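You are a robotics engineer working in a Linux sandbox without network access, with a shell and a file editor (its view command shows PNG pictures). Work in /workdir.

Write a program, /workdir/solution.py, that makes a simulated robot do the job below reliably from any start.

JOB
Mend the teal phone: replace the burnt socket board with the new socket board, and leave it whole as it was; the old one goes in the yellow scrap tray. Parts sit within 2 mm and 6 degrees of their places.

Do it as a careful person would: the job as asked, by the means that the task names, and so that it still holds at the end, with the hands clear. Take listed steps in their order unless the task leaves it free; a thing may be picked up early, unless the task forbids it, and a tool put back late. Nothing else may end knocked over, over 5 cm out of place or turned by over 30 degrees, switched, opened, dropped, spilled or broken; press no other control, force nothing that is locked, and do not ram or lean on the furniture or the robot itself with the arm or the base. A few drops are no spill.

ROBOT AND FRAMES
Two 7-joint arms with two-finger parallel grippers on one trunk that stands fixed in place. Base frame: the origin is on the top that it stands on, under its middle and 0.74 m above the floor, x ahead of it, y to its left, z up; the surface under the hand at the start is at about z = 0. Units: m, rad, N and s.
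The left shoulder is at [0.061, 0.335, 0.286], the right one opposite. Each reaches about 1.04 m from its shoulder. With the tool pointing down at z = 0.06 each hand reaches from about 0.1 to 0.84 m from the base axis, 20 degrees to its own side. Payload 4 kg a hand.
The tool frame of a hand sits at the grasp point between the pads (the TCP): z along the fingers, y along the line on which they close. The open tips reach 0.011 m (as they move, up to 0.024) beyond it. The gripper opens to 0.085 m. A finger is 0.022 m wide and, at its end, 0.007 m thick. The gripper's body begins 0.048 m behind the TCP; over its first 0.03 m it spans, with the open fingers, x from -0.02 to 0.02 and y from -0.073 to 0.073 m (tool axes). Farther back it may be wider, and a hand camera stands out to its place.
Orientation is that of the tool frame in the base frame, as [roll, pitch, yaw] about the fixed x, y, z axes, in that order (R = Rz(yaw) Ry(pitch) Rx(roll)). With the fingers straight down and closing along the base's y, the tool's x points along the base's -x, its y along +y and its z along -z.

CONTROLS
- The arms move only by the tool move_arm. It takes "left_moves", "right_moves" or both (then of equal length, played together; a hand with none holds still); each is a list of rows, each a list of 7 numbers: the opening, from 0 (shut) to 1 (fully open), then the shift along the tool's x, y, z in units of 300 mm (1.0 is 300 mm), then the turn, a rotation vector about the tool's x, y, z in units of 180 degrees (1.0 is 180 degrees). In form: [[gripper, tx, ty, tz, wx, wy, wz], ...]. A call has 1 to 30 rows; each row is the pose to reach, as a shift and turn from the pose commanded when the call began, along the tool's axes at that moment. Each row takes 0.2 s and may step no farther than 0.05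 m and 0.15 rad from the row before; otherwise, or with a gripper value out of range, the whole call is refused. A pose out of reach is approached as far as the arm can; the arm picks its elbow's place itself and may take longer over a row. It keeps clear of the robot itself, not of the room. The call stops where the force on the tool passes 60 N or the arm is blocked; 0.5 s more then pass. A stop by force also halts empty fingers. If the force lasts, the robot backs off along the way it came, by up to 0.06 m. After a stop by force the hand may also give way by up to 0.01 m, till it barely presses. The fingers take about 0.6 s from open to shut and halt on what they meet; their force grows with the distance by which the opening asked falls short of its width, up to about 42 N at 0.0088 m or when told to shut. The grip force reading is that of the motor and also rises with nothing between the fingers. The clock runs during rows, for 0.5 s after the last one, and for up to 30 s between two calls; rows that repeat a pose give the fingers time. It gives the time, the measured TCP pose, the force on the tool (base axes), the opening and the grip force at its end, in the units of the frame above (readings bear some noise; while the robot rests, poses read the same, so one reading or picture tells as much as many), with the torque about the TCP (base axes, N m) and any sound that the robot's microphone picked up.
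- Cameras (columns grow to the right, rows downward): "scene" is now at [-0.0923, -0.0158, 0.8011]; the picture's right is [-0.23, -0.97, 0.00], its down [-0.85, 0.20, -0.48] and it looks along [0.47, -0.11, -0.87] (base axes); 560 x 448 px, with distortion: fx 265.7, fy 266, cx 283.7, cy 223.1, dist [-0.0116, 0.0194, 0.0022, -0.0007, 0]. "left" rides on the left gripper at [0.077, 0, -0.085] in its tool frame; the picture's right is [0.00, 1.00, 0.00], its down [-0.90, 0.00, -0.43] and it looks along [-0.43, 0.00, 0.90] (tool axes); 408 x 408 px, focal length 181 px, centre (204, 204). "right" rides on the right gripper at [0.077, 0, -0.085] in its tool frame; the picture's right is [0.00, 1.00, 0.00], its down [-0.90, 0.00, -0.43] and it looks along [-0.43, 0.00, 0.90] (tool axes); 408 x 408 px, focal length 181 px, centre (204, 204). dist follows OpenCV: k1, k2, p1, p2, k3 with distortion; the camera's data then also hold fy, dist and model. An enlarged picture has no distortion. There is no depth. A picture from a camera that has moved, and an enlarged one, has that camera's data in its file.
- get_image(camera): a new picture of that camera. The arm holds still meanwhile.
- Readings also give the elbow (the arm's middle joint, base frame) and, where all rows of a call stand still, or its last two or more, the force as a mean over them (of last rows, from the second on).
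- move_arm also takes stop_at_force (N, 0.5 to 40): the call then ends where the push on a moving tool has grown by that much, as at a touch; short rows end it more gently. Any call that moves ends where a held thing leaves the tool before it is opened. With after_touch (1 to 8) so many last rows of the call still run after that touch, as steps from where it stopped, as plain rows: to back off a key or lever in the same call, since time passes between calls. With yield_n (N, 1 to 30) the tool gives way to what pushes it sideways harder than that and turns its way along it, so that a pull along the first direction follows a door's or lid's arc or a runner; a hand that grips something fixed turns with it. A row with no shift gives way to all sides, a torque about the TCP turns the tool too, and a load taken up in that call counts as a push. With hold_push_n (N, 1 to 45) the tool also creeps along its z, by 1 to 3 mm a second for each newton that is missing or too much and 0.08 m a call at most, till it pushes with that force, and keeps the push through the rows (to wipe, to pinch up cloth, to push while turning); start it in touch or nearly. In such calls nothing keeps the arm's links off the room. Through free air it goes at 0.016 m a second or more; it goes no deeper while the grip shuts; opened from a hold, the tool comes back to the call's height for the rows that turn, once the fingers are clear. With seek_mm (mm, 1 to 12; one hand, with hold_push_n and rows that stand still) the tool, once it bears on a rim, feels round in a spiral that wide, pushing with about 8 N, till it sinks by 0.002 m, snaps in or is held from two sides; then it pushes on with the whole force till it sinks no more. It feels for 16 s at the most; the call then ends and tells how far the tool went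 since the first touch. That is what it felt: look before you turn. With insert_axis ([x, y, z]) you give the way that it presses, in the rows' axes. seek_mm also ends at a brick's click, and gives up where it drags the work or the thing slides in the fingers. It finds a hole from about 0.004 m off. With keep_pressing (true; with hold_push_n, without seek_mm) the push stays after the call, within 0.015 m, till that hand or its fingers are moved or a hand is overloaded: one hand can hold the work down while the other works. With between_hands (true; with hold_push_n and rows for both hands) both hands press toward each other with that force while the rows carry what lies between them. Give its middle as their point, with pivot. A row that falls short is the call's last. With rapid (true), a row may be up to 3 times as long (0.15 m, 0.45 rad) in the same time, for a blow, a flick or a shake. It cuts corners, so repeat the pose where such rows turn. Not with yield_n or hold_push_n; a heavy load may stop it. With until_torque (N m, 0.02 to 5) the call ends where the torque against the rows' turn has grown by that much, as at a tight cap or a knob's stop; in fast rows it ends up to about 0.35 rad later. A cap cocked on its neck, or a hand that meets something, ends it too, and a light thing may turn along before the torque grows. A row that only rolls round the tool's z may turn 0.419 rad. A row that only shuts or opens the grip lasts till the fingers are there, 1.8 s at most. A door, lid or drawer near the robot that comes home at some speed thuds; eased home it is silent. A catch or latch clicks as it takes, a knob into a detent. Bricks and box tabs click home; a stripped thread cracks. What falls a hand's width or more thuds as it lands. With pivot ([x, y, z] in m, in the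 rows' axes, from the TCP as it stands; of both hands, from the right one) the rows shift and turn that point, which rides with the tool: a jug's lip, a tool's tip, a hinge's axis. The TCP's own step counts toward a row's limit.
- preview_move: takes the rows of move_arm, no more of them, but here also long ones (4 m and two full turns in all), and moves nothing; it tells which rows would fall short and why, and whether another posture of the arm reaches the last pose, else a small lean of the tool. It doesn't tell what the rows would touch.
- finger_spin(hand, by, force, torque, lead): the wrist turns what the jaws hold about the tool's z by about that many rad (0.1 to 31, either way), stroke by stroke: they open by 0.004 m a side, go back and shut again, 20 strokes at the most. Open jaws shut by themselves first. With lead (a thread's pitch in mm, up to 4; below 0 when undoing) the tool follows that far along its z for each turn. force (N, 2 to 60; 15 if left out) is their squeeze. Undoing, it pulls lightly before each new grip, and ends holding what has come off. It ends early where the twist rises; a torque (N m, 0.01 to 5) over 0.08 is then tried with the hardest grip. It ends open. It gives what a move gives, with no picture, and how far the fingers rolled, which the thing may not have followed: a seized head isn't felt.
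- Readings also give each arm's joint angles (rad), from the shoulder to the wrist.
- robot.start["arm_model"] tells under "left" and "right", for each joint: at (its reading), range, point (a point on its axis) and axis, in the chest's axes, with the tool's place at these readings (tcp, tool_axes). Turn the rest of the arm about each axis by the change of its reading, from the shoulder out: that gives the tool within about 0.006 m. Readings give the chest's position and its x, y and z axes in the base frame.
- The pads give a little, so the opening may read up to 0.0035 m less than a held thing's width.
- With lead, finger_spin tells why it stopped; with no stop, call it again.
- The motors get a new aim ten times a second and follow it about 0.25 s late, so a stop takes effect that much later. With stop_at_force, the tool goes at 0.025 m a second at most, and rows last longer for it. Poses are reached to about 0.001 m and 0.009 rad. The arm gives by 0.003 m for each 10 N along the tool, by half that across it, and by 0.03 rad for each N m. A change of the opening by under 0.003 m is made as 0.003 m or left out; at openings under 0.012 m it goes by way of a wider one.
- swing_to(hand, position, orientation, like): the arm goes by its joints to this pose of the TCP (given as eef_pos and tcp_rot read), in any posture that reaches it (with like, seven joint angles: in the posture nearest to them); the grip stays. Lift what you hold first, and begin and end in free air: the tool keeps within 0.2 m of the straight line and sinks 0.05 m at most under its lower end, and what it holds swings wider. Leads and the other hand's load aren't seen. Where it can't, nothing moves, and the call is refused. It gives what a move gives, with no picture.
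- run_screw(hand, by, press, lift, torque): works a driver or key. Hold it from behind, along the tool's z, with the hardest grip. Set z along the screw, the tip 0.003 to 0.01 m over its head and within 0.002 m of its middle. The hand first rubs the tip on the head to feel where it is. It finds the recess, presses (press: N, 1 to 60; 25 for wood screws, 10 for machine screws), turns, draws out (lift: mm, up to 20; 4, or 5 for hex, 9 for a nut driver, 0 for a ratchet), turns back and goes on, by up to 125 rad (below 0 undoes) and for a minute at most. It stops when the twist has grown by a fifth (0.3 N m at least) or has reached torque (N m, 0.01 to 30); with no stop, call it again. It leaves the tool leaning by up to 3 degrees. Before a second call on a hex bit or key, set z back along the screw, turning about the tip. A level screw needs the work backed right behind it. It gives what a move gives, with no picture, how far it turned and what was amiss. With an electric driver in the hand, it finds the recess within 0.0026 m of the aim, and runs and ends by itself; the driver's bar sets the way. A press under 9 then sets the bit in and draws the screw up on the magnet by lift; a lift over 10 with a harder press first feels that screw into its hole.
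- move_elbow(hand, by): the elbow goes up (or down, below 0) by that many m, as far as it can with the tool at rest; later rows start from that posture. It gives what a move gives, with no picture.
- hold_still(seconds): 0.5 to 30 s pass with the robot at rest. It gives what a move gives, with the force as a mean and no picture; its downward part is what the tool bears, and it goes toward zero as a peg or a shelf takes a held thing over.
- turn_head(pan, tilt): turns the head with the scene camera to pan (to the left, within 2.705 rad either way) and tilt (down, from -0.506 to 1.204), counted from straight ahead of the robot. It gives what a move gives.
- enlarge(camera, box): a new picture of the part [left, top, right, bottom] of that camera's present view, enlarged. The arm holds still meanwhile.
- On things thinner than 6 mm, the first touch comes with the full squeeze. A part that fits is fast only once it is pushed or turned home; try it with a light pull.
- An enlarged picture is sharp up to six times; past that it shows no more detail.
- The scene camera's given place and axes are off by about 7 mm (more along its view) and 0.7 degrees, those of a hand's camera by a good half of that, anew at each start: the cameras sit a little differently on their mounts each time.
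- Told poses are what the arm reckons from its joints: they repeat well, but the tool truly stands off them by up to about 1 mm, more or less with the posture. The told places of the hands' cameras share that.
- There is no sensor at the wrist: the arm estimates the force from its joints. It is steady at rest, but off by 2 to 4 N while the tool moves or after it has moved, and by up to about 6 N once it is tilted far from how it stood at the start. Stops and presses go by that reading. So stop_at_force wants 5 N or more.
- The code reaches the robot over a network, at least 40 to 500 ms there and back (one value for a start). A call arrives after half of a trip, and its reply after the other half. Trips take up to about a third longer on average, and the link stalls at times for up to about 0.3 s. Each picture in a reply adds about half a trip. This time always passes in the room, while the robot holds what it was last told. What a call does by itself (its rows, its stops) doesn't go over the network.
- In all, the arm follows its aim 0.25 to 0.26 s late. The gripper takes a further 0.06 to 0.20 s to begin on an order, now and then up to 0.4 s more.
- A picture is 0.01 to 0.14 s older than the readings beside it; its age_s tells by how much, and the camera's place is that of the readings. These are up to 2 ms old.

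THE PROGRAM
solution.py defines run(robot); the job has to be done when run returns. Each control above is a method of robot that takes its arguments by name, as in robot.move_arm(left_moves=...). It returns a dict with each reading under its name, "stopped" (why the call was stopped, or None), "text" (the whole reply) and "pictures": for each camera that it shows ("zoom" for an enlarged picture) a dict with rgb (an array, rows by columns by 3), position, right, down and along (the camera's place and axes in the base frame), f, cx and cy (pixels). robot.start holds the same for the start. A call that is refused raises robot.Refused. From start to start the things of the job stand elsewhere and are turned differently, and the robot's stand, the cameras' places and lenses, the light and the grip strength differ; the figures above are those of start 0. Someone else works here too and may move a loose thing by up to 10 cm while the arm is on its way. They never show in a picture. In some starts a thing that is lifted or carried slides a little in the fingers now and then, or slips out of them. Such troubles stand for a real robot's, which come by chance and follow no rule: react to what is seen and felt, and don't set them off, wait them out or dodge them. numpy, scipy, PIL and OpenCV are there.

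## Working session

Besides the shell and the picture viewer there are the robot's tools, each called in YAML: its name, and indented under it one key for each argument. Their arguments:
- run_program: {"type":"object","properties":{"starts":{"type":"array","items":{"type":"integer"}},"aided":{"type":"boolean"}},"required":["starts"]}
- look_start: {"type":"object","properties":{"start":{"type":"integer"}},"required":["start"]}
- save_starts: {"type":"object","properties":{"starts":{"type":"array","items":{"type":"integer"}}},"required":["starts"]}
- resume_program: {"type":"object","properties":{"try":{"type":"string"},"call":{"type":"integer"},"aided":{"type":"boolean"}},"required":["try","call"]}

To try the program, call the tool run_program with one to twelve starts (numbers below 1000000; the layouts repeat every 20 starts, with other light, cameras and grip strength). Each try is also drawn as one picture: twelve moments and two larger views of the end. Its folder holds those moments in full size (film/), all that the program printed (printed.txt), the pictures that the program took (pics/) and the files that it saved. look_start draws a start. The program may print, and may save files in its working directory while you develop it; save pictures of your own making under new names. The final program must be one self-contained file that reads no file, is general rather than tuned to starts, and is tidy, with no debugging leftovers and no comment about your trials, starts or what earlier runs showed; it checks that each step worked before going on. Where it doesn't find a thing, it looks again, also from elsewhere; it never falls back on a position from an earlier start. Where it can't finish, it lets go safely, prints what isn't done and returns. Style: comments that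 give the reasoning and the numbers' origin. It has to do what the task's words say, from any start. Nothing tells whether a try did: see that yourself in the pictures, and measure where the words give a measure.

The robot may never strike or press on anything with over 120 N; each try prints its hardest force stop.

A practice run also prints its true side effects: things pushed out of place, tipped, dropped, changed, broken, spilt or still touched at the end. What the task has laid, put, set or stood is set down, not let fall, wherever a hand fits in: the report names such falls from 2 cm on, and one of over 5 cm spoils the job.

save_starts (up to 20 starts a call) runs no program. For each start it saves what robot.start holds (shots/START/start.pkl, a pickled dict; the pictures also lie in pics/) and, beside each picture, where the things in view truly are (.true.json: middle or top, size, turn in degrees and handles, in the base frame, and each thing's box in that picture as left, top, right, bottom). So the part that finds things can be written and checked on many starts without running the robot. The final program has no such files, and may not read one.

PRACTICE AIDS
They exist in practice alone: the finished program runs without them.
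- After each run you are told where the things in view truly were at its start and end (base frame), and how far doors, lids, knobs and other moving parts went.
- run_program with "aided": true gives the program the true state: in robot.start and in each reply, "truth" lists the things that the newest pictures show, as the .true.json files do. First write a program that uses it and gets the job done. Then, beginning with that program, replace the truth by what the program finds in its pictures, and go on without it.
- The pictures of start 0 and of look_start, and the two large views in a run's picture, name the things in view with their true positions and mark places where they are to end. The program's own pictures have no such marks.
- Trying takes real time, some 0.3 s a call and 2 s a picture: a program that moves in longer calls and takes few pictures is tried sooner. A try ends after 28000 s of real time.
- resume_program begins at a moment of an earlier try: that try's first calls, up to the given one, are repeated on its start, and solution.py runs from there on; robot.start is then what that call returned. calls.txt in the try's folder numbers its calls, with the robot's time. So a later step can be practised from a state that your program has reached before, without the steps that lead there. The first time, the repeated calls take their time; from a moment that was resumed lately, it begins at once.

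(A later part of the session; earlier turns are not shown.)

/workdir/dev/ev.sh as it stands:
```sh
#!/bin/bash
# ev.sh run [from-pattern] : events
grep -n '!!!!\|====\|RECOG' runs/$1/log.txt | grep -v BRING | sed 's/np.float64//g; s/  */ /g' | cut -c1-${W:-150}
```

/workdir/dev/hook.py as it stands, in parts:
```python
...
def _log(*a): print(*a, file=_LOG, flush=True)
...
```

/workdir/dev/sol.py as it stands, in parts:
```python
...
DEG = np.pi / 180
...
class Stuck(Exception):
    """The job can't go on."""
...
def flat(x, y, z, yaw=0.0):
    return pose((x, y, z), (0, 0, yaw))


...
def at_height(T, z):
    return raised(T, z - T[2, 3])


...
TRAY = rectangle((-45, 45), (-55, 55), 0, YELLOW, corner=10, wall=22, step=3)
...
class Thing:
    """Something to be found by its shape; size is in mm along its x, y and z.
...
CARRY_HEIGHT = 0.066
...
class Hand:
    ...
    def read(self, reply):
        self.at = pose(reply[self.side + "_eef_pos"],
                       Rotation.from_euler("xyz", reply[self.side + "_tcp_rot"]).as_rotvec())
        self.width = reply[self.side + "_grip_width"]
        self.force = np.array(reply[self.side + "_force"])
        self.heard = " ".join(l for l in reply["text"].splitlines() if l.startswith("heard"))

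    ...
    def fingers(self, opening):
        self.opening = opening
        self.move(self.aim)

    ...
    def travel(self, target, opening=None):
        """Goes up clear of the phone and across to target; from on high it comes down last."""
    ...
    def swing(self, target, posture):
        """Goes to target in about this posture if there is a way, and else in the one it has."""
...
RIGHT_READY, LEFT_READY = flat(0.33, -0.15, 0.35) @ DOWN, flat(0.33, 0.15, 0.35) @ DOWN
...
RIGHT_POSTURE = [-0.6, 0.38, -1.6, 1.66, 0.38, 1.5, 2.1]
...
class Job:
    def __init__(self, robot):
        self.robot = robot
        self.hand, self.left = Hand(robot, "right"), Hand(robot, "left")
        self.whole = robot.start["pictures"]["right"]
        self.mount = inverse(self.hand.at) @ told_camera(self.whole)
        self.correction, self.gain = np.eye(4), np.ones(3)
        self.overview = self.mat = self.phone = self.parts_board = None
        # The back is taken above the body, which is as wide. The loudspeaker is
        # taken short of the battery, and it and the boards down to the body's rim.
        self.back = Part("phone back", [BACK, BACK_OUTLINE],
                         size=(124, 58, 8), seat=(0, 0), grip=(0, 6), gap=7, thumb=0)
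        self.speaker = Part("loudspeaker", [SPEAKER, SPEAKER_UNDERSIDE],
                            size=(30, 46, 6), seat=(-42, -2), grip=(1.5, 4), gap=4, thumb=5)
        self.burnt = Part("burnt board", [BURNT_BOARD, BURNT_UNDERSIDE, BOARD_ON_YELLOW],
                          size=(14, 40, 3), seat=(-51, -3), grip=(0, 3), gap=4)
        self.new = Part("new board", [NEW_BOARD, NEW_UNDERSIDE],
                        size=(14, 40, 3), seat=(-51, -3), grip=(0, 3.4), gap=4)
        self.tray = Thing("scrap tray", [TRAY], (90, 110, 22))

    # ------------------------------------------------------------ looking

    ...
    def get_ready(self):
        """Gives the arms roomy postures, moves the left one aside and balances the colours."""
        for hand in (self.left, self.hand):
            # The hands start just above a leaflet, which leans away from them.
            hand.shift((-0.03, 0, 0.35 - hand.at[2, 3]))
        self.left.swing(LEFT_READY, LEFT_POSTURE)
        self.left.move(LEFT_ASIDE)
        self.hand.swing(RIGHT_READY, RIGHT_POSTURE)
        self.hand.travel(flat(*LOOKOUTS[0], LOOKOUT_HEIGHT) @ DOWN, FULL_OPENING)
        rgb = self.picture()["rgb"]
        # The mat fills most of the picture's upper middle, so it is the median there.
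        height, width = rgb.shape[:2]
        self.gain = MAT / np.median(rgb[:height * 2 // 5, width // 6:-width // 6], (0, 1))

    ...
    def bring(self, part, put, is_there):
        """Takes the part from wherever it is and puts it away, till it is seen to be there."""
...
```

```bash
cd /workdir; L=$(grep -n "loudspeaker slipped" runs/039_start13/log.txt | head -1 | cut -d: -f1); sed -n "$((L-20)),$((L+190))p" runs/039_start13/log.txt | grep -v "truth \(teal\|yellow\|burnt\)\|search" | cut -c1-170
```

```text
    fit spot<find<bring q0.39 [ 130.63  -83.75    6.5    -2.37   -7.36 -161.16] d [ 1.7  -0.47 -0.18  4.79 -2.55 -1.78]
    fit settle<bring<run q1.00 [143.97 -73.38   6.6   -0.     0.    15.44] d [-0.24  0.01 -0.06 -0.    0.    0.11]
115 t185 travel<grasp<grasp [145.5 -73.1  74.9] [-0.1  0.3 15.7] F [ 0.8 -0.4  0.1] w54.3 g0
116 t188 grasp<grasp<take [145.5 -73.1  31. ] [-0.2  0.3 15.2] F [ 0.9 -0.9 -0.6] w54.3 g0
117 t189 grasp<grasp<take [145.6 -73.   28. ] [-0.2  0.3 15.1] F [ 0.6 -0.7  0. ] w54.0 g0
118 t191 lower<grasp<grasp [145.4 -72.8  23.6] [-0.  -0.1 15.3] F [ 1.5 -1.4  0.2] w54.3 g0
119 t192 fingers<squeeze<grasp [145.5 -72.9  23.8] [-0.  -0.  15.3] F [ 1.3 -1.6  0.9] w45.9 g33
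120 PIC check_grip<check_grip<take [142, 180, 262, 300]
      truth new socket board [0.223, -0.04, 0.03] -90.0 0
      truth loudspeaker module [0.145, -0.072, 0.003] -75.0 0
    fit check_grip<check_grip<take q1.00 [143.95 -73.13   6.22  -0.26  -0.16  15.33] d [ 0.05  0.25 -0.37 -0.27 -0.13 -0.11]
    fit check_grip<check_grip<take q1.00 [143.96 -73.13   6.21  -0.25  -0.17  15.33] d [-0.68 -0.17 -0.38 -0.27 -0.13 -0.11]
    hold off nominal [-0.05  0.2  -0.11 -0.24 -0.13 -0.01]
121 t195 take<bring<run [145.8 -72.8  36.1] [-0.  -0.  15.2] F [ 0.8 -0.8 -0.9] w45.9 g33
122 t197 travel<insert<fit_in [145.8 -73.3  65.9] [-0.  -0.  15.2] F [ 0.  -1.5 -1.6] w45.9 g33
123 t199 travel<insert<fit_in [231.7 -40.6  65.9] [-0.1 -0.1  0. ] F [-0.8 -0.1  1.1] w34.4 g0 stopped in row 4 (right hand): the held thing left the tool; the commanded 
!!!! the loudspeaker slipped out of the fingers
124 t200 withdraw<withdraw<bring [231.6 -40.6  75.4] [ 0.  -0.3  0.1] F [-0.2  0.5 -1.7] w34.4 g0
125 t202 travel<matches<recognise [210.1 -60.5 119.8] [0.2 0.2 0.1] F [ 0.8 -0.4  0.5] w85.1 g0
126 PIC matches<recognise<recognise [115, 107, 291, 283]
      truth new socket board [0.223, -0.04, 0.03] -89.0 0
      truth loudspeaker module [0.232, -0.048, 0.032] -101.0 9
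    RECOG loudspeaker 0 [229.73 -49.17  35.8    1.09  -9.35 -10.98]
127 t209 travel<spot<find [230.4 -49.1 119.2] [ -0.    0.3 -11. ] F [-0.2 -1.5  0.6] w54.3 g0
128 t211 travel<spot<find [229.4 -49.4  83.3] [  0.   -0.2 -10.8] F [ 2.3  0.  -0.1] w54.3 g0
129 PIC spot<find<bring [152, 172, 254, 274]
      truth new socket board [0.223, -0.04, 0.03] -89.0 0
      truth loudspeaker module [0.232, -0.048, 0.032] -101.0 9
    fit spot<find<bring q1.00 [230.11 -49.01  35.24   0.95  -9.23 -11.06] d [ 0.24  0.22 -0.61 -0.16  0.1  -0.06]
    fit spot<find<bring q1.00 [230.06 -49.    35.33   0.93  -8.9  -11.08] d [-0.32  0.22 -0.47  1.76 -8.76 -0.25]
    fit spot<find<bring q0.41 [216.65 -39.62  35.52   4.2  -10.61 163.71] d [ 1.    0.44 -0.28 -6.87 -3.89 -0.09]
130 t213 travel<grasp<grasp [229.3 -49.   75.5] [  0.7  -9.2 -11.1] F [ 2.7  0.7 -1.3] w54.3 g0
131 t215 grasp<grasp<take [228.5 -49.1  59.2] [  1.  -9. -11.] F [0.2 0.1 0.1] w54.3 g0
132 t216 grasp<grasp<take [229.  -50.   56.8] [  1.   -9.2 -11.1] F [1.3 1.3 1. ] w54.3 g0
133 t218 lower<grasp<grasp [228.7 -49.6  52.7] [  1.   -9.2 -11.1] F [1.8 1.1 2.1] w54.3 g0
134 t219 fingers<squeeze<grasp [228.7 -48.8  53.4] [  1.3  -9.6 -11.1] F [1.2 2.5 3. ] w46.5 g34
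135 PIC check_grip<check_grip<take [141, 178, 261, 298]
      truth new socket board [0.222, -0.04, 0.033] -95.0 10
      truth loudspeaker module [0.233, -0.049, 0.039] -99.0 10
    fit check_grip<check_grip<take q0.18 [228.02 -47.92  34.96   0.97  -9.14 -11.43] d [-2.28  0.66  0.05 -0.02  0.09 -0.37]
    fit check_grip<check_grip<take q0.49 [240.44 -51.43  35.14   1.45   6.57 -11.48] d [ 1.35  0.03 -0.1   0.81  6.67 -0.56]
    hold off nominal [-0.06 -0.63 -0.66 -0.35  0.32  0.08]
!!!! the loudspeaker isn't to be made out in the fingers
136 t221 fingers<withdraw<withdraw [229.3 -49.3  52.9] [  0.7  -9.5 -11.1] F [0.8 1.1 1.2] w52.4 g0
137 t223 withdraw<withdraw<bring [229.  -49.3  75.1] [  0.7  -9.6 -11.2] F [ 0.7 -0.2 -1.1] w52.4 g0
138 t224 travel<spot<find [229.5 -48.7  83.2] [  0.3  -0.  -11. ] F [ 2.2 -2.3 -0.9] w55.2 g0
139 PIC spot<find<bring [151, 172, 253, 274]
      truth new socket board [0.222, -0.04, 0.032] -96.0 15
      truth loudspeaker module [0.229, -0.05, 0.032] -93.0 5
    fit spot<find<bring q0.51 [228.38 -48.93  35.58 -10.32   0.57 -11.7 ] d [ -1.64  -0.25   0.61 -12.17   8.63   0.18]
    fit spot<find<bring q1.00 [227.8  -50.42  35.24  -3.91   3.54  -3.15] d [-0.11  0.09 -0.   -3.93  3.5  -2.21]
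    fit spot<find<bring q0.19 [241.99 -51.52  34.54   6.97  -0.65 170.23] d [-0.14  0.29 -0.71  0.01 -4.69  1.3 ]
!!!! WIPE loudspeaker [227.8  -50.42  35.24  -3.91   3.54  -3.15]
140 t229 travel<wipe<wipe [227.8 -13.7  74.7] [ 0.2  0.2 90. ] F [ 0.9  0.  -0.7] w0.0 g26
141 t232 lower<wipe<wipe [228.4 -14.   55.5] [ 0.1  0.3 89.8] F [ 1.2 -0.7  1.1] w0.0 g26 stopped in row 12 (right hand): the force on the tool changed by as much as was 
142 t234 lower<wipe<wipe [228.2 -13.8  55.5] [ 0.2  0.2 89.8] F [ 0.6 -0.3  0.7] w0.0 g27 stopped in row 3 (right hand): the force on the tool changed by as much as was a
143 t237 wipe<wipe<take [228.1 -39.1  56.1] [ 0.2  0.2 89.8] F [1.5 3.1 2.6] w0.0 g27
!!!!   by [  0. -25.] tips at 32 [1.5 3.1 2.6]
144 t238 travel<matches<recognise [228.1 -39.2  74.4] [ 0.1  0.1 89.8] F [ 2.2  0.3 -1.2] w0.0 g27
145 t242 travel<matches<recognise [228.3 -75.1 120. ] [ 0.2 -0.1  0.1] F [ 1.2 -0.5 -0.7] w85.1 g0
146 PIC matches<recognise<recognise [102, 104, 302, 304]
      truth new socket board [0.221, -0.04, 0.032] -97.0 14
      truth loudspeaker module [0.233, -0.096, 0.009] -87.0 16
    RECOG loudspeaker 0 [231.66 -98.    11.81  15.2   -0.96   2.73]
147 t249 travel<spot<find [231.6 -97.8 119.7] [ 0.  -0.1  3.1] F [1.  0.6 0.4] w54.3 g0
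148 t252 travel<spot<find [231.2 -98.8  74.4] [-0.1 -0.1  3.1] F [ 0.9 -1.2  1.5] w54.3 g0
149 PIC spot<find<bring [157, 168, 251, 262]
      truth new socket board [0.221, -0.04, 0.032] -97.0 14
      truth loudspeaker module [0.233, -0.096, 0.009] -87.0 16
    fit spot<find<bring q1.00 [231.73 -97.77  11.9   15.62  -0.55   2.79] d [0.08 0.24 0.03 0.43 0.4  0.  ]
    fit spot<find<bring q0.66 [232.73 -96.19  10.27   0.8   -1.94  -6.12] d [ 0.49 -0.13 -1.54  0.92 -1.89  0.95]
    fit spot<find<bring q0.19 [232.78 -93.14  11.62   0.09   3.2  172.7 ] d [-0.51 -0.12 -0.19  2.12  0.07 -0.2 ]
!!!! MAKESHIFT loudspeaker [232. -98.  13.  16.  -1.   3.] grip [ 0. -3. 16. -7.  7. 90.] 0.03
150 t257 travel<grasp<grasp [ 231.8 -105.1   75.6] [ 4.7 -5.4 92.8] F [ 1.7  0.4 -0.6] w38.4 g0
151 t260 grasp<grasp<take [ 231.1 -105.1   33.4] [ 4.7 -5.3 92.6] F [ 1.6 -0.2  2. ] w38.4 g0
152 t261 grasp<grasp<take [ 231.9 -105.2   30.8] [ 4.5 -6.1 92.6] F [ 1.7 -0.1  2.7] w38.4 g0
153 t262 lower<grasp<grasp [ 232.  -105.1   27.2] [ 4.5 -6.1 92.6] F [ 1.8 -0.8  3. ] w38.4 g0
154 t264 fingers<squeeze<grasp [ 232.  -105.1   27.2] [ 4.5 -6.1 92.6] F [ 1.8 -0.4  3.2] w30.5 g34
155 t266 take<bring<run [ 232.6 -105.2   39.7] [ 4.5 -6.1 92.6] F [ 1.8 -1.8 -1.1] w30.5 g33
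156 t268 travel<park<park [ 231.6 -105.5   66.1] [ 4.5 -6.1 92.6] F [ 2.  -0.3 -1.9] w30.5 g33
157 t272 travel<park<park [130.2 -74.   65.9] [-0.2  9.1  0.2] F [ 4.4 -1.7  0.1] w30.5 g33
158 t274 lower<set_down<park [130.4 -74.3  29. ] [-0.3  9.   0.2] F [ 1.1 -1.   0.8] w30.5 g33
159 t276 lower<set_down<park [129.9 -73.8  24.9] [-0.2  9.1  0.2] F [1.6 0.  2.4] w30.5 g32 stopped in row 5 (right hand): the force on the tool changed by as much as was
160 t278 lower<set_down<park [130.  -73.7  24.9] [-0.2  9.1  0.2] F [ 2.1 -0.2  2. ] w30.5 g33 stopped in row 2 (right hand): the force on the tool changed by as much as 
161 t279 fingers<let_go<park [130.  -73.7  24.9] [-0.2  9.   0.2] F [ 1.8 -0.2  1.4] w54.3 g0
162 t282 travel<spot<find [130.2 -74.1  74.9] [-0.2  9.   0.2] F [ 2.  -1.5 -0.7] w54.3 g0
163 t285 travel<spot<find [133.5 -73.6  75.4] [  0.3  -0.1 -90.1] F [ 0.6  0.6 -0.1] w54.3 g0
164 PIC spot<find<bring [156, 167, 248, 259]
      truth new socket board [0.221, -0.04, 0.032] -97.0 14
      truth loudspeaker module [0.134, -0.073, 0.003] -179.0 0
    fit spot<find<bring q1.00 [133.02 -74.81   6.14  -0.46   0.06 -89.38] d [ 1.29 -0.12 -2.96 -0.33 -0.25  0.43]
    fit spot<find<bring q1.00 [133.02 -74.81   6.14  -0.46   0.06 -89.38] d [ 1.19 -0.02 -2.97 -0.33 -0.25  0.43]
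    fit spot<find<bring q0.18 [135.91 -70.6    8.61   0.18   0.43  91.6 ] d [ 0.22 -0.06 -0.49  0.38  0.16  1.4 ]
    fit settle<bring<run q1.00 [133.03 -74.57   6.59  -0.     0.   -89.28] d [-0.25  0.01 -0.06 -0.    0.    0.09]
165 t287 travel<grasp<grasp [133.2 -76.   75.1] [  0.2   0.  -89.5] F [ 1.5  0.5 -1. ] w54.3 g0
166 t290 grasp<grasp<take [132.8 -76.7  30.7] [  0.1  -0.1 -89.5] F [0.3 0.3 2.2] w54.0 g0
167 t292 grasp<grasp<take [133.  -76.5  28.2] [  0.2   0.  -89.5] F [0.9 0.5 2. ] w54.0 g0
168 t293 lower<grasp<grasp [132.9 -76.2  23.7] [  0.2   0.  -89.5] F [1.9 0.8 1.2] w54.0 g0
169 t295 fingers<squeeze<grasp [132.9 -76.2  23.9] [  0.2   0.  -89. ] F [1.7 0.5 1.5] w45.9 g33
170 PIC check_grip<check_grip<take [143, 179, 263, 299]
      truth new socket board [0.221, -0.04, 0.032] -97.0 14
      truth loudspeaker module [0.134, -0.074, 0.003] -179.0 0
    fit check_grip<check_grip<take q1.00 [133.11 -74.45   6.41  -0.4    0.04 -89.34] d [-0.12  0.07 -0.18 -0.28 -0.23 -0.06]
    fit check_grip<check_grip<take q1.00 [133.11 -74.45   6.41  -0.4    0.04 -89.34] d [-0.22  0.18 -0.18 -0.28 -0.23 -0.06]
    hold off nominal [-0.21  0.21 -0.02 -0.37 -0.34 -0.33]
171 t298 take<bring<run [132.9 -75.9  36. ] [  0.2   0.  -89. ] F [ 0.1  0.8 -0.1] w45.9 g33
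172 t300 travel<insert<fit_in [133.  -76.2  65.5] [ -0.6   0.1 -89. ] F [ 1.7  0.3 -1.6] w45.9 g33
173 t303 travel<insert<fit_in [232.  -40.3  66.4] [ 0.   0.1 -0.2] F [ 0.2 -0.7 -0.5] w45.9 g33
174 t304 insert<fit_in<bring [231.  -41.5  60.2] [ 0.  -0.  -0.2] F [ 1.  -0.3 -0.3] w45.9 g32
175 PIC check_grip<check_grip<insert [143, 179, 263, 299]
      truth new socket board [0.221, -0.04, 0.032] -97.0 14
      truth loudspeaker module [0.23, -0.041, 0.04] -90.0 0
    fit check_grip<check_grip<insert q1.00 [228.37 -41.25  42.6   -0.46  -0.31  -0.57] d [-0.92  0.02 -0.1  -0.12  0.04 -0.03]
    fit check_grip<check_grip<insert q1.00 [228.36 -41.25  42.61  -0.36  -0.27  -0.53] d [-0.13  0.13 -0.1  -0.36 -0.27  0.  ]
    hold off nominal [-1.13  0.23 -0.13 -0.49 -0.31 -0.36]
    fit check_phone<insert<fit_in q0.96 [271.87 -40.53  35.35  -0.    -0.    -0.02] d [-0.23  0.2  -0.3  -0.   -0.   -0.  ]
176 t307 insert<fit_in<bring [232.8 -40.2  56.3] [-0.  -0.1  0.3] F [ 1.1  0.4 -0.4] w45.9 g32
177 t308 insert<fit_in<bring [232.8 -40.7  55. ] [-0.  -0.   0.3] F [ 0.9  0.4 -0.5] w45.9 g34
178 t310 lower<insert<fit_in [233.  -40.3  53.2] [-0.  -0.   0.3] F [0.8 0.5 0.1] w45.9 g33 stopped in row 5 (right hand): the force on the tool changed by as much as was
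179 t311 lower<insert<fit_in [232.9 -40.4  53.2] [-0.  -0.   0.3] F [ 0.8  0.2 -0.1] w45.9 g33 stopped in row 4 (right hand): the force on the tool changed by as much as 
180 t313 insert<fit_in<bring [231.7 -40.9  59.7] [-0.  -0.1  0.2] F [ 0.9  0.4 -2.5] w45.9 g32
181 PIC check_grip<check_grip<insert [143, 178, 263, 298]
      truth new socket board [0.221, -0.04, 0.032] -97.0 14
      truth loudspeaker module [0.229, -0.041, 0.039] -90.0 0
    fit check_grip<check_grip<insert q1.00 [228.15 -41.22  42.03  -0.58  -0.38  -0.09] d [-0.95 -0.54 -0.06 -0.05  0.04  0.06]
    fit check_grip<check_grip<insert q1.00 [228.13 -41.22  42.04  -0.45  -0.34  -0.05] d [-0.17  0.27 -0.05 -0.45 -0.34  0.11]
    hold off nominal [-2.09 -0.3  -0.19 -0.55 -0.27 -0.29]
    fit check_phone<insert<fit_in q0.96 [272.15 -40.86  35.3   -0.    -0.    -0.02] d [ 0.28 -0.33 -0.05 -0.   -0.    0.  ]
182 t315 insert<fit_in<bring [233.7 -40.9  56.1] [-0.  -0.   0.3] F [ 0.9  0.2 -1.6] w45.9 g33
183 t316 insert<fit_in<bring [233.6 -41.1  55.1] [-0.  -0.   0.3] F [ 0.3  0.1 -1. ] w45.9 g33
184 t318 lower<insert<fit_in [232.6 -40.6  53.2] [-0.  -0.   0.3] F [ 0.8  0.  -0.2] w45.9 g33 stopped in row 5 (right hand): the force on the tool changed by as much as 
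185 t320 lower<insert<fit_in [232.6 -40.6  53.2] [-0.  -0.   0.3] F [ 0.8 -0.2 -0.3] w45.9 g32 stopped in row 4 (right hand): the force on the tool changed by as much as 
186 t321 insert<fit_in<bring [232.7 -40.8  59.5] [ 0.  -0.1 -0.3] F [ 1.3 -0.7 -1.7] w45.9 g33
187 PIC check_grip<check_grip<insert [142, 177, 262, 297]
      truth new socket board [0.221, -0.04, 0.032] -97.0 14
      truth loudspeaker module [0.231, -0.04, 0.039] -90.0 0
    fit check_grip<check_grip<insert q1.00 [230.04 -40.74  41.94  -0.6   -0.19  -0.55] d [ 0.9   0.34  0.1  -0.08  0.18  0.07]
    fit check_grip<check_grip<insert q1.00 [230.05 -40.74  41.92  -0.45  -0.16  -0.49] d [-0.39 -0.27  0.1  -0.45 -0.16  0.12]
    hold off nominal [-1.19  0.04 -0.09 -0.63 -0.08 -0.23]
    fit check_phone<insert<fit_in q0.98 [272.18 -40.56  35.31  -0.    -0.    -0.01] d [ 0.03  0.3   0.02 -0.   -0.    0.01]
188 t323 insert<fit_in<bring [233.7 -40.7  56.1] [0.  0.  0.3] F [-0.1 -0.6 -0.4] w45.9 g33
189 t324 insert<fit_in<bring [233.6 -40.8  55. ] [0.  0.  0.3] F [ 0.7 -1.4 -0.3] w45.9 g33
190 t326 lower<insert<fit_in [233.3 -40.5  53.4] [0.  0.  0.3] F [ 1.2 -1.8  0. ] w45.9 g33 stopped in row 4 (right hand): the force on the tool changed by as much as was
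191 t328 lower<insert<fit_in [233.3 -40.4  53.3] [0.  0.  0.3] F [ 1.6 -1.3  0. ] w45.9 g33 stopped in row 3 (right hand): the force on the tool changed by as much as was
192 t329 insert<fit_in<bring [232.4 -40.8  59.5] [ 0.  -0.1  0.2] F [ 3.2 -2.2 -1.5] w45.9 g33
193 PIC check_grip<check_grip<insert [142, 178, 262, 298]
      truth new socket board [0.221, -0.04, 0.032] -97.0 14
      truth loudspeaker module [0.231, -0.041, 0.039] -90.0 0
    fit check_grip<check_grip<insert q1.00 [229.82 -41.    41.84  -0.57  -0.16  -0.07] d [ 0.08 -0.24 -0.1   0.02  0.04 -0.05]
    fit check_grip<check_grip<insert q1.00 [229.83 -41.    41.83  -0.41  -0.14  -0.01] d [-0.51 -0.13 -0.11 -0.41 -0.14  0.01]
    hold off nominal [-1.11 -0.2  -0.18 -0.6  -0.04 -0.28]
    fit check_phone<insert<fit_in q0.95 [272.   -40.63  35.26  -0.    -0.    -0.02] d [-0.18 -0.07 -0.05 -0.   -0.   -0.02]
194 t331 insert<fit_in<bring [231.6 -40.5  56. ] [0.  0.  0.3] F [ 3.7 -0.8  0.2] w45.9 g33
195 t332 insert<fit_in<bring [231.6 -40.7  55.1] [0.  0.  0.3] F [ 4.  -0.9  0.4] w45.9 g33
196 t334 lower<insert<fit_in [232.6 -40.3  53.3] [ 0.  -0.1  0.3] F [ 3.5 -1.1  0.2] w45.9 g32 stopped in row 5 (right hand): the force on the tool changed by as much as 
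197 t336 lower<insert<fit_in [232.6 -40.3  53.3] [ 0.  -0.1  0.3] F [ 3.  -1.1  0.2] w45.9 g33 stopped in row 4 (right hand): the force on the tool changed by as much as 
198 t337 insert<fit_in<bring [230.8 -41.3  59.4] [ 0.1  0.4 -0.3] F [ 2.5 -1.2 -2.1] w45.9 g33
```

```bash
cd /workdir; python - <<'E'
s=open('dev/sol.py').read()
def rep(a,b):
    global s
    assert s.count(a)==1,a
    s=s.replace(a,b)
rep('''        self.tray = Thing("scrap tray", [TRAY], (90, 110, 22))
''','''        self.tray = Thing("scrap tray", [TRAY], (90, 110, 22))
        self.under = {self.back: self.speaker, self.speaker: self.new}
''')
rep('''                    self.hand.swing(RIGHT_READY, RIGHT_POSTURE)
        raise Stuck(''','''                    self.hand.swing(RIGHT_READY, RIGHT_POSTURE)
                if put == self.fit_in and part in self.under:
                    # The mishap may have upset what the part is to cover, or be due to it.
                    self.bring(part, self.park, self.on_mat)
                    self.bring(self.under[part], self.fit_in, self.is_home)
        raise Stuck(''')
open('dev/sol.py','w').write(s)
E
cat > dev/e_over.py <<'E'

# ==== experiment: the loudspeaker and the back are each let fall once or twice over the phone
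_insert = Job.insert
_LEFT = {'loudspeaker': 2, 'phone back': 1}
_R = []
def insert(self, part):
    if _LEFT.get(part.name):
        _LEFT[part.name] -= 1
        if not _R: _R.append(np.random.default_rng(int(abs(self.whole['position'][0] * 1e7)) % 100003 + SEED))
        d = _R[0].uniform(-1, 1, 3) * (0.01, 0.012, 12 * DEG)
        h = self.hand
        h.travel(at_height(self.phone @ part.seat @ flat(d[0], d[1], 0, d[2]) @ part.grip, CARRY_HEIGHT))
        op = h.opening; h.fingers(h.gripped + 0.004)
        _log('==== DROP', part.name, d)
        h.fingers(op)
    _insert(self, part)
Job.insert = insert
SEED = 0
E
cat dev/sol.py dev/hook.py dev/e_over.py > solution.py
```

```text
(no output)
```

run_program:
  starts: [13,1,7,10,11,15]
  aided: true

```text
start 13: the program ran to its end; ended at 471 s after 287 calls; force stops 1, the hardest at 60 N; side effects: none; picture: runs/040_start13/film.png
truly, at the start (base frame, m): new socket board middle [0.23, 0.126, 0.015], turned -60.0 degrees; teal phone back middle [0.274, -0.04, 0.031], turned -90.0 degrees; yellow scrap tray top [0.28, -0.213, 0.004], turned -122.0 degrees; pencil middle [0.599, 0.236, 0.089], turned -9.0 degrees; pen middle [0.613, 0.208, 0.075], turned 49.0 degrees; leaflet middle [0.488, -0.108, 0.133], turned -86.0 degrees; pen middle [0.639, 0.204, 0.075], turned 111.0 degrees; blue metal sleeve middle [0.381, 0.285, 0.043], turned -90.0 degrees; pencil middle [0.662, 0.225, 0.089], turned 170.0 degrees; marker pen middle [0.627, 0.247, 0.072], turned 37.0 degrees; purple round cell middle [0.304, 0.241, 0.037], turned -90.0 degrees; pot of pens middle [0.63, 0.231, 0.049], turned -70.0 degrees; purple round cell middle [0.304, 0.273, 0.037], turned -90.0 degrees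; purple round cell middle [0.304, 0.305, 0.037], turned -90.0 degrees; small parts board middle [0.23, 0.126, 0.007], turned -60.0 degrees; purple round cell middle [0.304, 0.337, 0.037], turned -90.0 degrees
truly, at the end (base frame, m): new socket board middle [0.223, -0.04, 0.03], turned -92.0 degrees; teal phone back middle [0.274, -0.04, 0.031], turned -90.0 degrees; burnt socket board middle [0.28, -0.217, 0.006], turned -62.0 degrees; yellow scrap tray top [0.28, -0.213, 0.004], turned -122.0 degrees; leaflet middle [0.488, -0.108, 0.133], turned -86.0 degrees; yellow scrap tray middle [0.28, -0.213, 0.011], turned -122.0 degrees; small parts board middle [0.23, 0.126, 0.007], turned -60.0 degrees; orange dust cap middle [0.234, 0.22, 0.005], turned -90.0 degrees; purple round cell middle [0.304, 0.241, 0.037], turned -90.0 degrees; purple round cell middle [0.304, 0.369, 0.037], turned -90.0 degrees; purple round cell middle [0.304, 0.337, 0.037], turned -90.0 degrees; orange dust cap middle [0.179, 0.22, 0.005], turned -90.0 degrees; blue metal sleeve middle [0.381, 0.285, 0.043], turned -90.0 degrees; purple round cell middle [0.304, 0.305, 0.037], turned -90.0 degrees; purple round cell middle [0.304, 0.273, 0.037], turned -90.0 degrees; leaflet middle [0.548, 0.5, 0.133], turned -90.0 degrees
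Trying again: the loudspeaker slipped out of the fingers.
Trying again: the fingers missed the loudspeaker.
Trying again: the loudspeaker slipped out of the fingers.
Trying again: the fingers missed the loudspeaker.
Trying again: the phone back slipped out of the fingers.
The phone is mended.

start 1: the program ran to its end; ended at 381 s after 302 calls; force stops 0; side effects: none; picture: runs/040_start1/film.png
truly, at the start (base frame, m): new socket board middle [0.223, 0.094, 0.015], turned -119.0 degrees; teal phone back middle [0.274, -0.04, 0.031], turned -90.0 degrees; yellow scrap tray top [0.153, -0.177, 0.004], turned -110.0 degrees; leaflet middle [0.488, -0.149, 0.133], turned -87.0 degrees; pencil middle [0.599, 0.236, 0.089], turned -9.0 degrees; pen middle [0.613, 0.208, 0.075], turned 49.0 degrees; pen middle [0.639, 0.204, 0.075], turned 111.0 degrees; pencil middle [0.662, 0.225, 0.089], turned 170.0 degrees; marker pen middle [0.627, 0.247, 0.072], turned 37.0 degrees; blue metal sleeve middle [0.381, 0.285, 0.043], turned -90.0 degrees; purple round cell middle [0.304, 0.241, 0.037], turned -90.0 degrees; pot of pens middle [0.63, 0.231, 0.049], turned -70.0 degrees; purple round cell middle [0.304, 0.273, 0.037], turned -90.0 degrees; yellow scrap tray middle [0.153, -0.177, 0.011], turned -110.0 degrees; small parts board middle [0.223, 0.094, 0.007], turned -119.0 degrees; purple round cell middle [0.304, 0.305, 0.037], turned -90.0 degrees
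truly, at the end (base frame, m): new socket board middle [0.223, -0.04, 0.03], turned -92.0 degrees; teal phone back middle [0.274, -0.04, 0.031], turned -90.0 degrees; burnt socket board middle [0.15, -0.184, 0.006], turned -31.0 degrees; yellow scrap tray top [0.153, -0.177, 0.004], turned -110.0 degrees; small parts board middle [0.223, 0.094, 0.007], turned -119.0 degrees; yellow scrap tray middle [0.153, -0.177, 0.011], turned -110.0 degrees; leaflet middle [0.488, -0.149, 0.133], turned -87.0 degrees; orange dust cap middle [0.234, 0.22, 0.005], turned -90.0 degrees; purple round cell middle [0.304, 0.241, 0.037], turned -90.0 degrees; purple round cell middle [0.304, 0.369, 0.037], turned -90.0 degrees; purple round cell middle [0.304, 0.337, 0.037], turned -90.0 degrees; orange dust cap middle [0.179, 0.22, 0.005], turned -90.0 degrees; blue metal sleeve middle [0.381, 0.285, 0.043], turned -90.0 degrees; purple round cell middle [0.304, 0.305, 0.037], turned -90.0 degrees; purple round cell middle [0.304, 0.273, 0.037], turned -90.0 degrees; leaflet middle [0.548, 0.5, 0.133], turned -90.0 degrees
Trying again: the fingers missed the loudspeaker.
Trying again: the loudspeaker slipped out of the fingers.
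Trying again: the loudspeaker slipped out of the fingers.
Trying again: the loudspeaker isn't to be made out in the fingers.
Trying again: the phone back slipped out of the fingers.
The phone is mended.

start 7: the program ran to its end; ended at 357 s after 276 calls; force stops 0; side effects: none; picture: runs/040_start7/film.png
truly, at the start (base frame, m): new socket board middle [0.199, 0.118, 0.015], turned -113.0 degrees; teal phone back middle [0.274, -0.04, 0.031], turned -90.0 degrees; yellow scrap tray top [0.18, -0.216, 0.004], turned -68.0 degrees; leaflet middle [0.483, -0.144, 0.133], turned -99.0 degrees; pencil middle [0.599, 0.236, 0.089], turned -9.0 degrees; pen middle [0.613, 0.208, 0.075], turned 49.0 degrees; pen middle [0.639, 0.204, 0.075], turned 111.0 degrees; blue metal sleeve middle [0.381, 0.285, 0.043], turned -90.0 degrees; pencil middle [0.662, 0.225, 0.089], turned 170.0 degrees; marker pen middle [0.627, 0.247, 0.072], turned 37.0 degrees; purple round cell middle [0.304, 0.241, 0.037], turned -90.0 degrees; purple round cell middle [0.304, 0.273, 0.037], turned -90.0 degrees; pot of pens middle [0.63, 0.231, 0.049], turned -70.0 degrees; purple round cell middle [0.304, 0.305, 0.037], turned -90.0 degrees; purple round cell middle [0.304, 0.337, 0.037], turned -90.0 degrees; black cell holder middle [0.304, 0.305, 0.008], turned -90.0 degrees
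truly, at the end (base frame, m): teal phone back middle [0.274, -0.04, 0.031], turned -90.0 degrees; burnt socket board middle [0.177, -0.224, 0.006], turned -47.0 degrees; yellow scrap tray top [0.18, -0.216, 0.004], turned -68.0 degrees; leaflet middle [0.483, -0.144, 0.133], turned -99.0 degrees; small parts board middle [0.199, 0.118, 0.007], turned -113.0 degrees; yellow scrap tray middle [0.18, -0.216, 0.011], turned -68.0 degrees; orange dust cap middle [0.234, 0.22, 0.005], turned -90.0 degrees; purple round cell middle [0.304, 0.241, 0.037], turned -90.0 degrees; purple round cell middle [0.304, 0.369, 0.037], turned -90.0 degrees; purple round cell middle [0.304, 0.337, 0.037], turned -90.0 degrees; orange dust cap middle [0.179, 0.22, 0.005], turned -90.0 degrees; blue metal sleeve middle [0.381, 0.285, 0.043], turned -90.0 degrees; purple round cell middle [0.304, 0.305, 0.037], turned -90.0 degrees; purple round cell middle [0.304, 0.273, 0.037], turned -90.0 degrees; leaflet middle [0.548, 0.5, 0.133], turned -90.0 degrees; black cell holder middle [0.304, 0.305, 0.008], turned -90.0 degrees
Trying again: the loudspeaker slipped out of the fingers.
Trying again: the loudspeaker slipped out of the fingers.
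Trying again: the fingers missed the loudspeaker.
Trying again: the phone back slipped out of the fingers.
The phone is mended.

start 10: the program ran to its end; ended at 404 s after 291 calls; force stops 0; side effects: none; picture: runs/040_start10/film.png
truly, at the start (base frame, m): new socket board middle [0.38, 0.12, 0.015], turned -68.0 degrees; teal phone back middle [0.324, -0.04, 0.031], turned -90.0 degrees; yellow scrap tray top [0.172, 0.02, 0.004], turned 73.0 degrees; pencil middle [0.649, 0.236, 0.089], turned -9.0 degrees; leaflet middle [0.55, -0.143, 0.133], turned -88.0 degrees; pen middle [0.663, 0.208, 0.075], turned 49.0 degrees; blue metal sleeve middle [0.431, 0.285, 0.043], turned -90.0 degrees; pen middle [0.689, 0.204, 0.075], turned 111.0 degrees; marker pen middle [0.677, 0.247, 0.072], turned 37.0 degrees; pencil middle [0.712, 0.225, 0.089], turned 170.0 degrees; pen middle [0.699, 0.252, 0.075], turned -132.0 degrees; purple round cell middle [0.354, 0.241, 0.037], turned -90.0 degrees; purple round cell middle [0.354, 0.273, 0.037], turned -90.0 degrees; pot of pens middle [0.68, 0.231, 0.049], turned -70.0 degrees; purple round cell middle [0.354, 0.305, 0.037], turned -90.0 degrees; purple round cell middle [0.354, 0.337, 0.037], turned -90.0 degrees
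truly, at the end (base frame, m): new socket board middle [0.273, -0.04, 0.03], turned -92.0 degrees; teal phone back middle [0.324, -0.04, 0.031], turned -90.0 degrees; burnt socket board middle [0.171, 0.016, 0.006], turned -106.0 degrees; yellow scrap tray top [0.172, 0.02, 0.004], turned 73.0 degrees; yellow scrap tray middle [0.172, 0.02, 0.011], turned 73.0 degrees; small parts board middle [0.38, 0.12, 0.007], turned -68.0 degrees; leaflet middle [0.55, -0.143, 0.133], turned -88.0 degrees; purple round cell middle [0.354, 0.369, 0.037], turned -90.0 degrees; orange dust cap middle [0.284, 0.22, 0.005], turned -90.0 degrees; purple round cell middle [0.354, 0.241, 0.037], turned -90.0 degrees; purple round cell middle [0.354, 0.337, 0.037], turned -90.0 degrees; orange dust cap middle [0.229, 0.22, 0.005], turned -90.0 degrees; purple round cell middle [0.354, 0.305, 0.037], turned -90.0 degrees; blue metal sleeve middle [0.431, 0.285, 0.043], turned -90.0 degrees; purple round cell middle [0.354, 0.273, 0.037], turned -90.0 degrees; white cell spacer middle [0.284, 0.325, 0.011], turned -90.0 degrees
Trying again: the phone back slipped out of the fingers.
Trying again: the loudspeaker slipped out of the fingers.
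Trying again: the fingers missed the loudspeaker.
Trying again: the loudspeaker slipped out of the fingers.
Trying again: the phone back slipped out of the fingers.
The phone is mended.

start 11: the program ran to its end; ended at 365 s after 277 calls; force stops 0; side effects: none; picture: runs/040_start11/film.png
truly, at the start (base frame, m): new socket board middle [0.258, 0.035, 0.015], turned -109.0 degrees; teal phone back middle [0.324, -0.09, 0.031], turned -90.0 degrees; yellow scrap tray top [0.279, -0.288, 0.004], turned -53.0 degrees; leaflet middle [0.542, -0.103, 0.133], turned -94.0 degrees; pencil middle [0.649, 0.186, 0.089], turned -9.0 degrees; pen middle [0.663, 0.158, 0.075], turned 49.0 degrees; yellow scrap tray middle [0.279, -0.288, 0.011], turned -53.0 degrees; purple round cell middle [0.354, 0.191, 0.037], turned -90.0 degrees; pen middle [0.689, 0.154, 0.075], turned 111.0 degrees; blue metal sleeve middle [0.431, 0.235, 0.043], turned -90.0 degrees; pencil middle [0.712, 0.175, 0.089], turned 170.0 degrees; small parts board middle [0.258, 0.035, 0.007], turned -109.0 degrees; purple round cell middle [0.354, 0.223, 0.037], turned -90.0 degrees; marker pen middle [0.677, 0.197, 0.072], turned 37.0 degrees; purple round cell middle [0.354, 0.255, 0.037], turned -90.0 degrees; pot of pens middle [0.68, 0.181, 0.049], turned -70.0 degrees
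truly, at the end (base frame, m): new socket board middle [0.273, -0.09, 0.03], turned -90.0 degrees; teal phone back middle [0.324, -0.09, 0.031], turned -90.0 degrees; burnt socket board middle [0.281, -0.291, 0.006], turned -79.0 degrees; yellow scrap tray top [0.279, -0.288, 0.004], turned -53.0 degrees; small parts board middle [0.258, 0.035, 0.007], turned -109.0 degrees; leaflet middle [0.542, -0.103, 0.133], turned -94.0 degrees; yellow scrap tray middle [0.279, -0.288, 0.011], turned -53.0 degrees; orange dust cap middle [0.284, 0.17, 0.005], turned -90.0 degrees; purple round cell middle [0.354, 0.191, 0.037], turned -90.0 degrees; purple round cell middle [0.354, 0.319, 0.037], turned -90.0 degrees; orange dust cap middle [0.229, 0.17, 0.005], turned -90.0 degrees; purple round cell middle [0.354, 0.287, 0.037], turned -90.0 degrees; purple round cell middle [0.354, 0.255, 0.037], turned -90.0 degrees; purple round cell middle [0.354, 0.223, 0.037], turned -90.0 degrees; steel assembly stand middle [0.314, 0.45, 0.009], turned -90.0 degrees; blue metal sleeve middle [0.431, 0.235, 0.043], turned -90.0 degrees
Trying again: the loudspeaker slipped out of the fingers.
Trying again: the fingers met something above the loudspeaker.
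Trying again: the loudspeaker slipped out of the fingers.
Trying again: the phone back slipped out of the fingers.
The phone is mended.

start 15: the program ran to its end; ended at 447 s after 336 calls; force stops 0; side effects: none; picture: runs/040_start15/film.png
truly, at the start (base frame, m): new socket board middle [0.218, 0.09, 0.015], turned -98.0 degrees; teal phone back middle [0.274, -0.04, 0.031], turned -90.0 degrees; yellow scrap tray top [0.336, -0.193, 0.004], turned -71.0 degrees; leaflet middle [0.564, -0.1, 0.133], turned -88.0 degrees; purple round cell middle [0.304, 0.241, 0.037], turned -90.0 degrees; yellow scrap tray middle [0.336, -0.193, 0.011], turned -71.0 degrees; blue metal sleeve middle [0.381, 0.285, 0.043], turned -90.0 degrees; purple round cell middle [0.304, 0.273, 0.037], turned -90.0 degrees; small parts board middle [0.218, 0.09, 0.007], turned -98.0 degrees; pencil middle [0.599, 0.236, 0.089], turned -9.0 degrees; pen middle [0.613, 0.208, 0.075], turned 49.0 degrees; purple round cell middle [0.304, 0.305, 0.037], turned -90.0 degrees; orange dust cap middle [0.234, 0.22, 0.005], turned -90.0 degrees; pen middle [0.639, 0.204, 0.075], turned 111.0 degrees; purple round cell middle [0.304, 0.337, 0.037], turned -90.0 degrees; black cell holder middle [0.304, 0.305, 0.008], turned -90.0 degrees
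truly, at the end (base frame, m): new socket board middle [0.223, -0.04, 0.03], turned -92.0 degrees; teal phone back middle [0.274, -0.04, 0.031], turned -90.0 degrees; burnt socket board middle [0.334, -0.2, 0.006], turned -70.0 degrees; yellow scrap tray top [0.335, -0.193, 0.004], turned -71.0 degrees; small parts board middle [0.218, 0.09, 0.007], turned -98.0 degrees; yellow scrap tray middle [0.335, -0.193, 0.011], turned -71.0 degrees; leaflet middle [0.564, -0.1, 0.133], turned -88.0 degrees; orange dust cap middle [0.234, 0.22, 0.005], turned -90.0 degrees; purple round cell middle [0.304, 0.241, 0.037], turned -90.0 degrees; purple round cell middle [0.304, 0.369, 0.037], turned -90.0 degrees; purple round cell middle [0.304, 0.337, 0.037], turned -90.0 degrees; orange dust cap middle [0.179, 0.22, 0.005], turned -90.0 degrees; blue metal sleeve middle [0.381, 0.285, 0.043], turned -90.0 degrees; purple round cell middle [0.304, 0.305, 0.037], turned -90.0 degrees; purple round cell middle [0.304, 0.273, 0.037], turned -90.0 degrees; leaflet middle [0.548, 0.5, 0.133], turned -90.0 degrees
Trying again: the phone back slipped out of the fingers.
Trying again: the loudspeaker slipped out of the fingers.
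Trying again: the loudspeaker slipped out of the fingers.
Trying again: the fingers missed the loudspeaker.
Trying again: the loudspeaker slipped out of the fingers.
Trying again: the fingers missed the loudspeaker.
Trying again: the phone back slipped out of the fingers.
Trying again: the phone back slipped out of the fingers.
The phone is mended.
```

```bash
cd /workdir; L=$(grep -n "60 N\|passed\|backed off" runs/040_start13/log.txt | head -1 | cut -d: -f1); grep -n "stopped" runs/040_start13/log.txt | grep -v "changed by as much" | cut -c1-300; sed -n "$((L-32)),$((L+16))p" runs/040_start13/log.txt | grep -v "truth \(teal\|yellow\|burnt\)\|search" | cut -c1-260; for s in 1 7 10 11 15; do echo == $s; W=130 bash dev/ev.sh 040_start$s | grep -v RECOG; done
```

```text
317:121 t201 fingers<squeeze<grasp [237.2 -46.9  56.8] [ 0.8 -0.2 -5.3] F [ 0.4 -4.8  7.1] w32.5 g7 stopped in row 1 (right hand): the held thing left the tool; the commanded pose is now the measured one
445:167 t275 fingers<squeeze<grasp [242.7 -37.4  56.2] [-1.2 -0.4 -1.7] F [0.4 1.1 5.4] w33.9 g1 heard: snap stopped in row 1 (right hand): the force on the tool passed its limit at 60 N (the readings are from after the stop); the commanded pose is now the measured one
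154 t252 travel<insert<fit_in [234.4 -33.4  65.7] [-0.   0.2 -9.4] F [-1.2 -1.9  1. ] w45.9 g33
155 t253 fingers<insert<fit_in [234.6 -33.3  65.9] [-0.   0.1 -9.7] F [-0.5 -2.1  0.4] w50.1 g0
==== DROP loudspeaker [ 0.    0.01 -0.17]
156 t255 fingers<insert<fit_in [234.6 -33.3  65.7] [-0.   0.1 -9.7] F [-0.5 -2.1  0.6] w33.9 g0
!!!! the loudspeaker slipped out of the fingers
157 t256 withdraw<withdraw<bring [234.  -33.1  75.6] [ 0.1  0.1 -9.7] F [ 0.9 -1.1 -0.6] w33.9 g0
158 t258 travel<matches<recognise [233.  -33.7 119.8] [0.2 0.  0.2] F [ 0.6 -0.3 -0.9] w85.1 g0
159 PIC matches<recognise<recognise [115, 107, 291, 283]
      truth new socket board [0.223, -0.04, 0.03] -91.0 0
      truth loudspeaker module [0.23, -0.034, 0.031] -91.0 3
    RECOG loudspeaker 0 [228.83 -34.18  33.64   2.81  -0.25  -1.42]
160 t264 travel<spot<find [228.9 -33.8 119.6] [ 0.2 -0.  -1.2] F [ 3.4 -0.5 -0.5] w54.3 g0
161 t267 travel<spot<find [229.  -34.4  81.3] [ 0.1  0.1 -1.6] F [ 0.5 -0.6  0.3] w54.3 g0
162 PIC spot<find<bring [152, 172, 254, 274]
      truth new socket board [0.223, -0.04, 0.03] -91.0 0
      truth loudspeaker module [0.23, -0.034, 0.031] -91.0 3
    fit spot<find<bring q1.00 [228.76 -34.17  33.87   2.82   0.16  -1.51] d [-0.08  0.01  0.23 -0.    0.41 -0.1 ]
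    fit spot<find<bring q1.00 [228.77 -34.17  33.85   2.76   0.16  -1.53] d [-0.67  0.09  0.21  2.76  0.19 -0.12]
    fit spot<find<bring q0.29 [225.64 -42.31  33.9   -2.22  -3.35 177.71] d [ 0.28  0.34  0.26 -2.18  1.4  -0.83]
!!!! MAKESHIFT loudspeaker [229. -34.  34.   0.   0.  -2.] grip [13.  0. 15. -0. -0.  0.] 0.046
163 t269 travel<grasp<grasp [242.7 -34.8  74.8] [ 0.1  0.1 -1.6] F [-0.6 -1.3 -1.8] w54.3 g0
164 t270 grasp<grasp<take [241.9 -34.4  55.9] [ 0.1  0.1 -1.6] F [1.3 0.7 1.2] w54.3 g0
165 t272 grasp<grasp<take [242.4 -34.3  53.4] [ 0.1 -0.  -1.6] F [1.7 0.2 0.7] w54.3 g0
166 t273 lower<grasp<grasp [242.6 -34.5  51.3] [-0.2 -0.1 -1.6] F [1.5 0.  6.5] w54.9 g1
167 t275 fingers<squeeze<grasp [242.7 -37.4  56.2] [-1.2 -0.4 -1.7] F [0.4 1.1 5.4] w33.9 g1 heard: snap stopped in row 1 (right hand): the force on the tool passed its limit at 60 N (the readings are from after the stop); the commanded pose is now the measure
!!!! the fingers missed the loudspeaker
168 t277 fingers<withdraw<withdraw [242.7 -37.4  56.2] [-1.1 -0.4 -1.7] F [0.4 0.7 0.7] w39.5 g0
169 t278 withdraw<withdraw<bring [242.5 -39.4  73.7] [-1.  -0.4 -1.7] F [ 0.6  0.8 -2.5] w39.5 g0
170 t280 travel<spot<find [228.4 -35.2  79.7] [-0.1  0.1 -1.8] F [ 0.6 -0.2 -0.1] w53.5 g0
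171 PIC spot<find<bring [152, 172, 256, 276]
      truth new socket board [0.223, -0.04, 0.03] -92.0 0
      truth loudspeaker module [0.232, -0.04, 0.03] -93.0 0
    fit spot<find<bring q0.62 [231.04 -34.09  33.06   0.36   0.39  -3.13] d [ 2.28  0.14 -0.8   0.35  0.4  -1.62]
    fit spot<find<bring q1.00 [230.85 -40.17  32.8   -0.35   0.21  -3.59] d [ 0.1  -0.29 -1.07 -0.35  0.21 -2.08]
    fit spot<find<bring q0.34 [217.44 -35.6   33.28   1.    -2.21 170.49] d [-0.11  0.62 -0.59 -1.4  -0.81  2.02]
    fit check_phone<spot<find q0.99 [272.58 -40.57  35.07  -0.    -0.    -0.05] d [ 0.3   0.11  0.07 -0.   -0.   -0.01]
== 1
274:!!!! the fingers missed the loudspeaker
356:==== DROP loudspeaker [ 0.01 -0. -0.12]
358:!!!! the loudspeaker slipped out of the fingers
457:==== DROP loudspeaker [-0. 0.01 -0.16]
459:!!!! the loudspeaker slipped out of the fingers
497:!!!! the loudspeaker isn't to be made out in the fingers
512:!!!! MAKESHIFT loudspeaker [231. -30. 34. 0. 0. -2.] grip [15. -0. 14. 0. 20. 0.] 0.046
661:==== DROP phone back [ 0.01 -0. 0.18]
663:!!!! the phone back slipped out of the fingers
== 7
290:==== DROP loudspeaker [ 0.01 -0.01 0.2 ]
292:!!!! the loudspeaker slipped out of the fingers
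315:!!!! MAKESHIFT loudspeaker [233. -46. 36. -2. -9. 12.] grip [15. 0. 14. 0. 20. -0.] 0.046
385:==== DROP loudspeaker [ 0. -0.01 -0.19]
387:!!!! the loudspeaker slipped out of the fingers
410:!!!! MAKESHIFT loudspeaker [230. -48. 34. 0. 0. -3.] grip [ 8. 0. 15. -0. -0. -0.] 0.046
416:!!!! the fingers missed the loudspeaker
593:==== DROP phone back [-0. 0.01 0.18]
595:!!!! the phone back slipped out of the fingers
== 10
88:!!!! the phone back slipped out of the fingers
297:==== DROP loudspeaker [ 0.01 -0.01 0.16]
299:!!!! the loudspeaker slipped out of the fingers
322:!!!! MAKESHIFT loudspeaker [282. -46. 35. 0. 0. 4.] grip [14. 0. 15. -0. -0. -0.] 0.046
378:!!!! the fingers missed the loudspeaker
420:!!!! MAKESHIFT loudspeaker [277. 68. 7. -0. -0. -0.] grip [ 0. 0. 15. 0. -0. 0.] 0.046
465:!!!! the loudspeaker slipped out of the fingers
488:!!!! MAKESHIFT loudspeaker [278. -42. 37. 7. 4. 23.] grip [-14. 0. 15. -0. -0. -0.] 0.046
640:==== DROP phone back [0. 0. 0.14]
642:!!!! the phone back slipped out of the fingers
== 11
281:==== DROP loudspeaker [-0.01 0. 0.09]
283:!!!! the loudspeaker slipped out of the fingers
306:!!!! MAKESHIFT loudspeaker [279. -90. 36. 8. 0. 9.] grip [ 0. 21. 15. 0. -0. 90.] 0.03
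311:!!!! the fingers met something above the loudspeaker
327:!!!! MAKESHIFT loudspeaker [279. -90. 36. 8. 0. 9.] grip [ 0. 29. 13. -16. 16. 89.] 0.03
393:==== DROP loudspeaker [0.01 0. 0.2 ]
395:!!!! the loudspeaker slipped out of the fingers
575:==== DROP phone back [-0.01 0.01 0.12]
577:!!!! the phone back slipped out of the fingers
== 15
86:!!!! the phone back slipped out of the fingers
167:!!!! the loudspeaker slipped out of the fingers
362:!!!! the loudspeaker slipped out of the fingers
385:!!!! MAKESHIFT loudspeaker [230. -47. 34. 0. 0. -4.] grip [ 8. 0. 15. -0. -0. -0.] 0.046
391:!!!! the fingers missed the loudspeaker
488:==== DROP loudspeaker [-0.01 0.01 -0.01]
490:!!!! the loudspeaker slipped out of the fingers
513:!!!! MAKESHIFT loudspeaker [231. -26. 34. 0. 0. -1.] grip [ 7. 0. 15. 0. -0. 0.] 0.046
519:!!!! the fingers missed the loudspeaker
535:!!!! MAKESHIFT loudspeaker [231. -35. 34. 0. 0. -1.] grip [13. -0. 15. -0. -0. -0.] 0.046
703:==== DROP phone back [ 0. -0.01 0.1 ]
705:!!!! the phone back slipped out of the fingers
746:!!!! the phone back slipped out of the fingers
```

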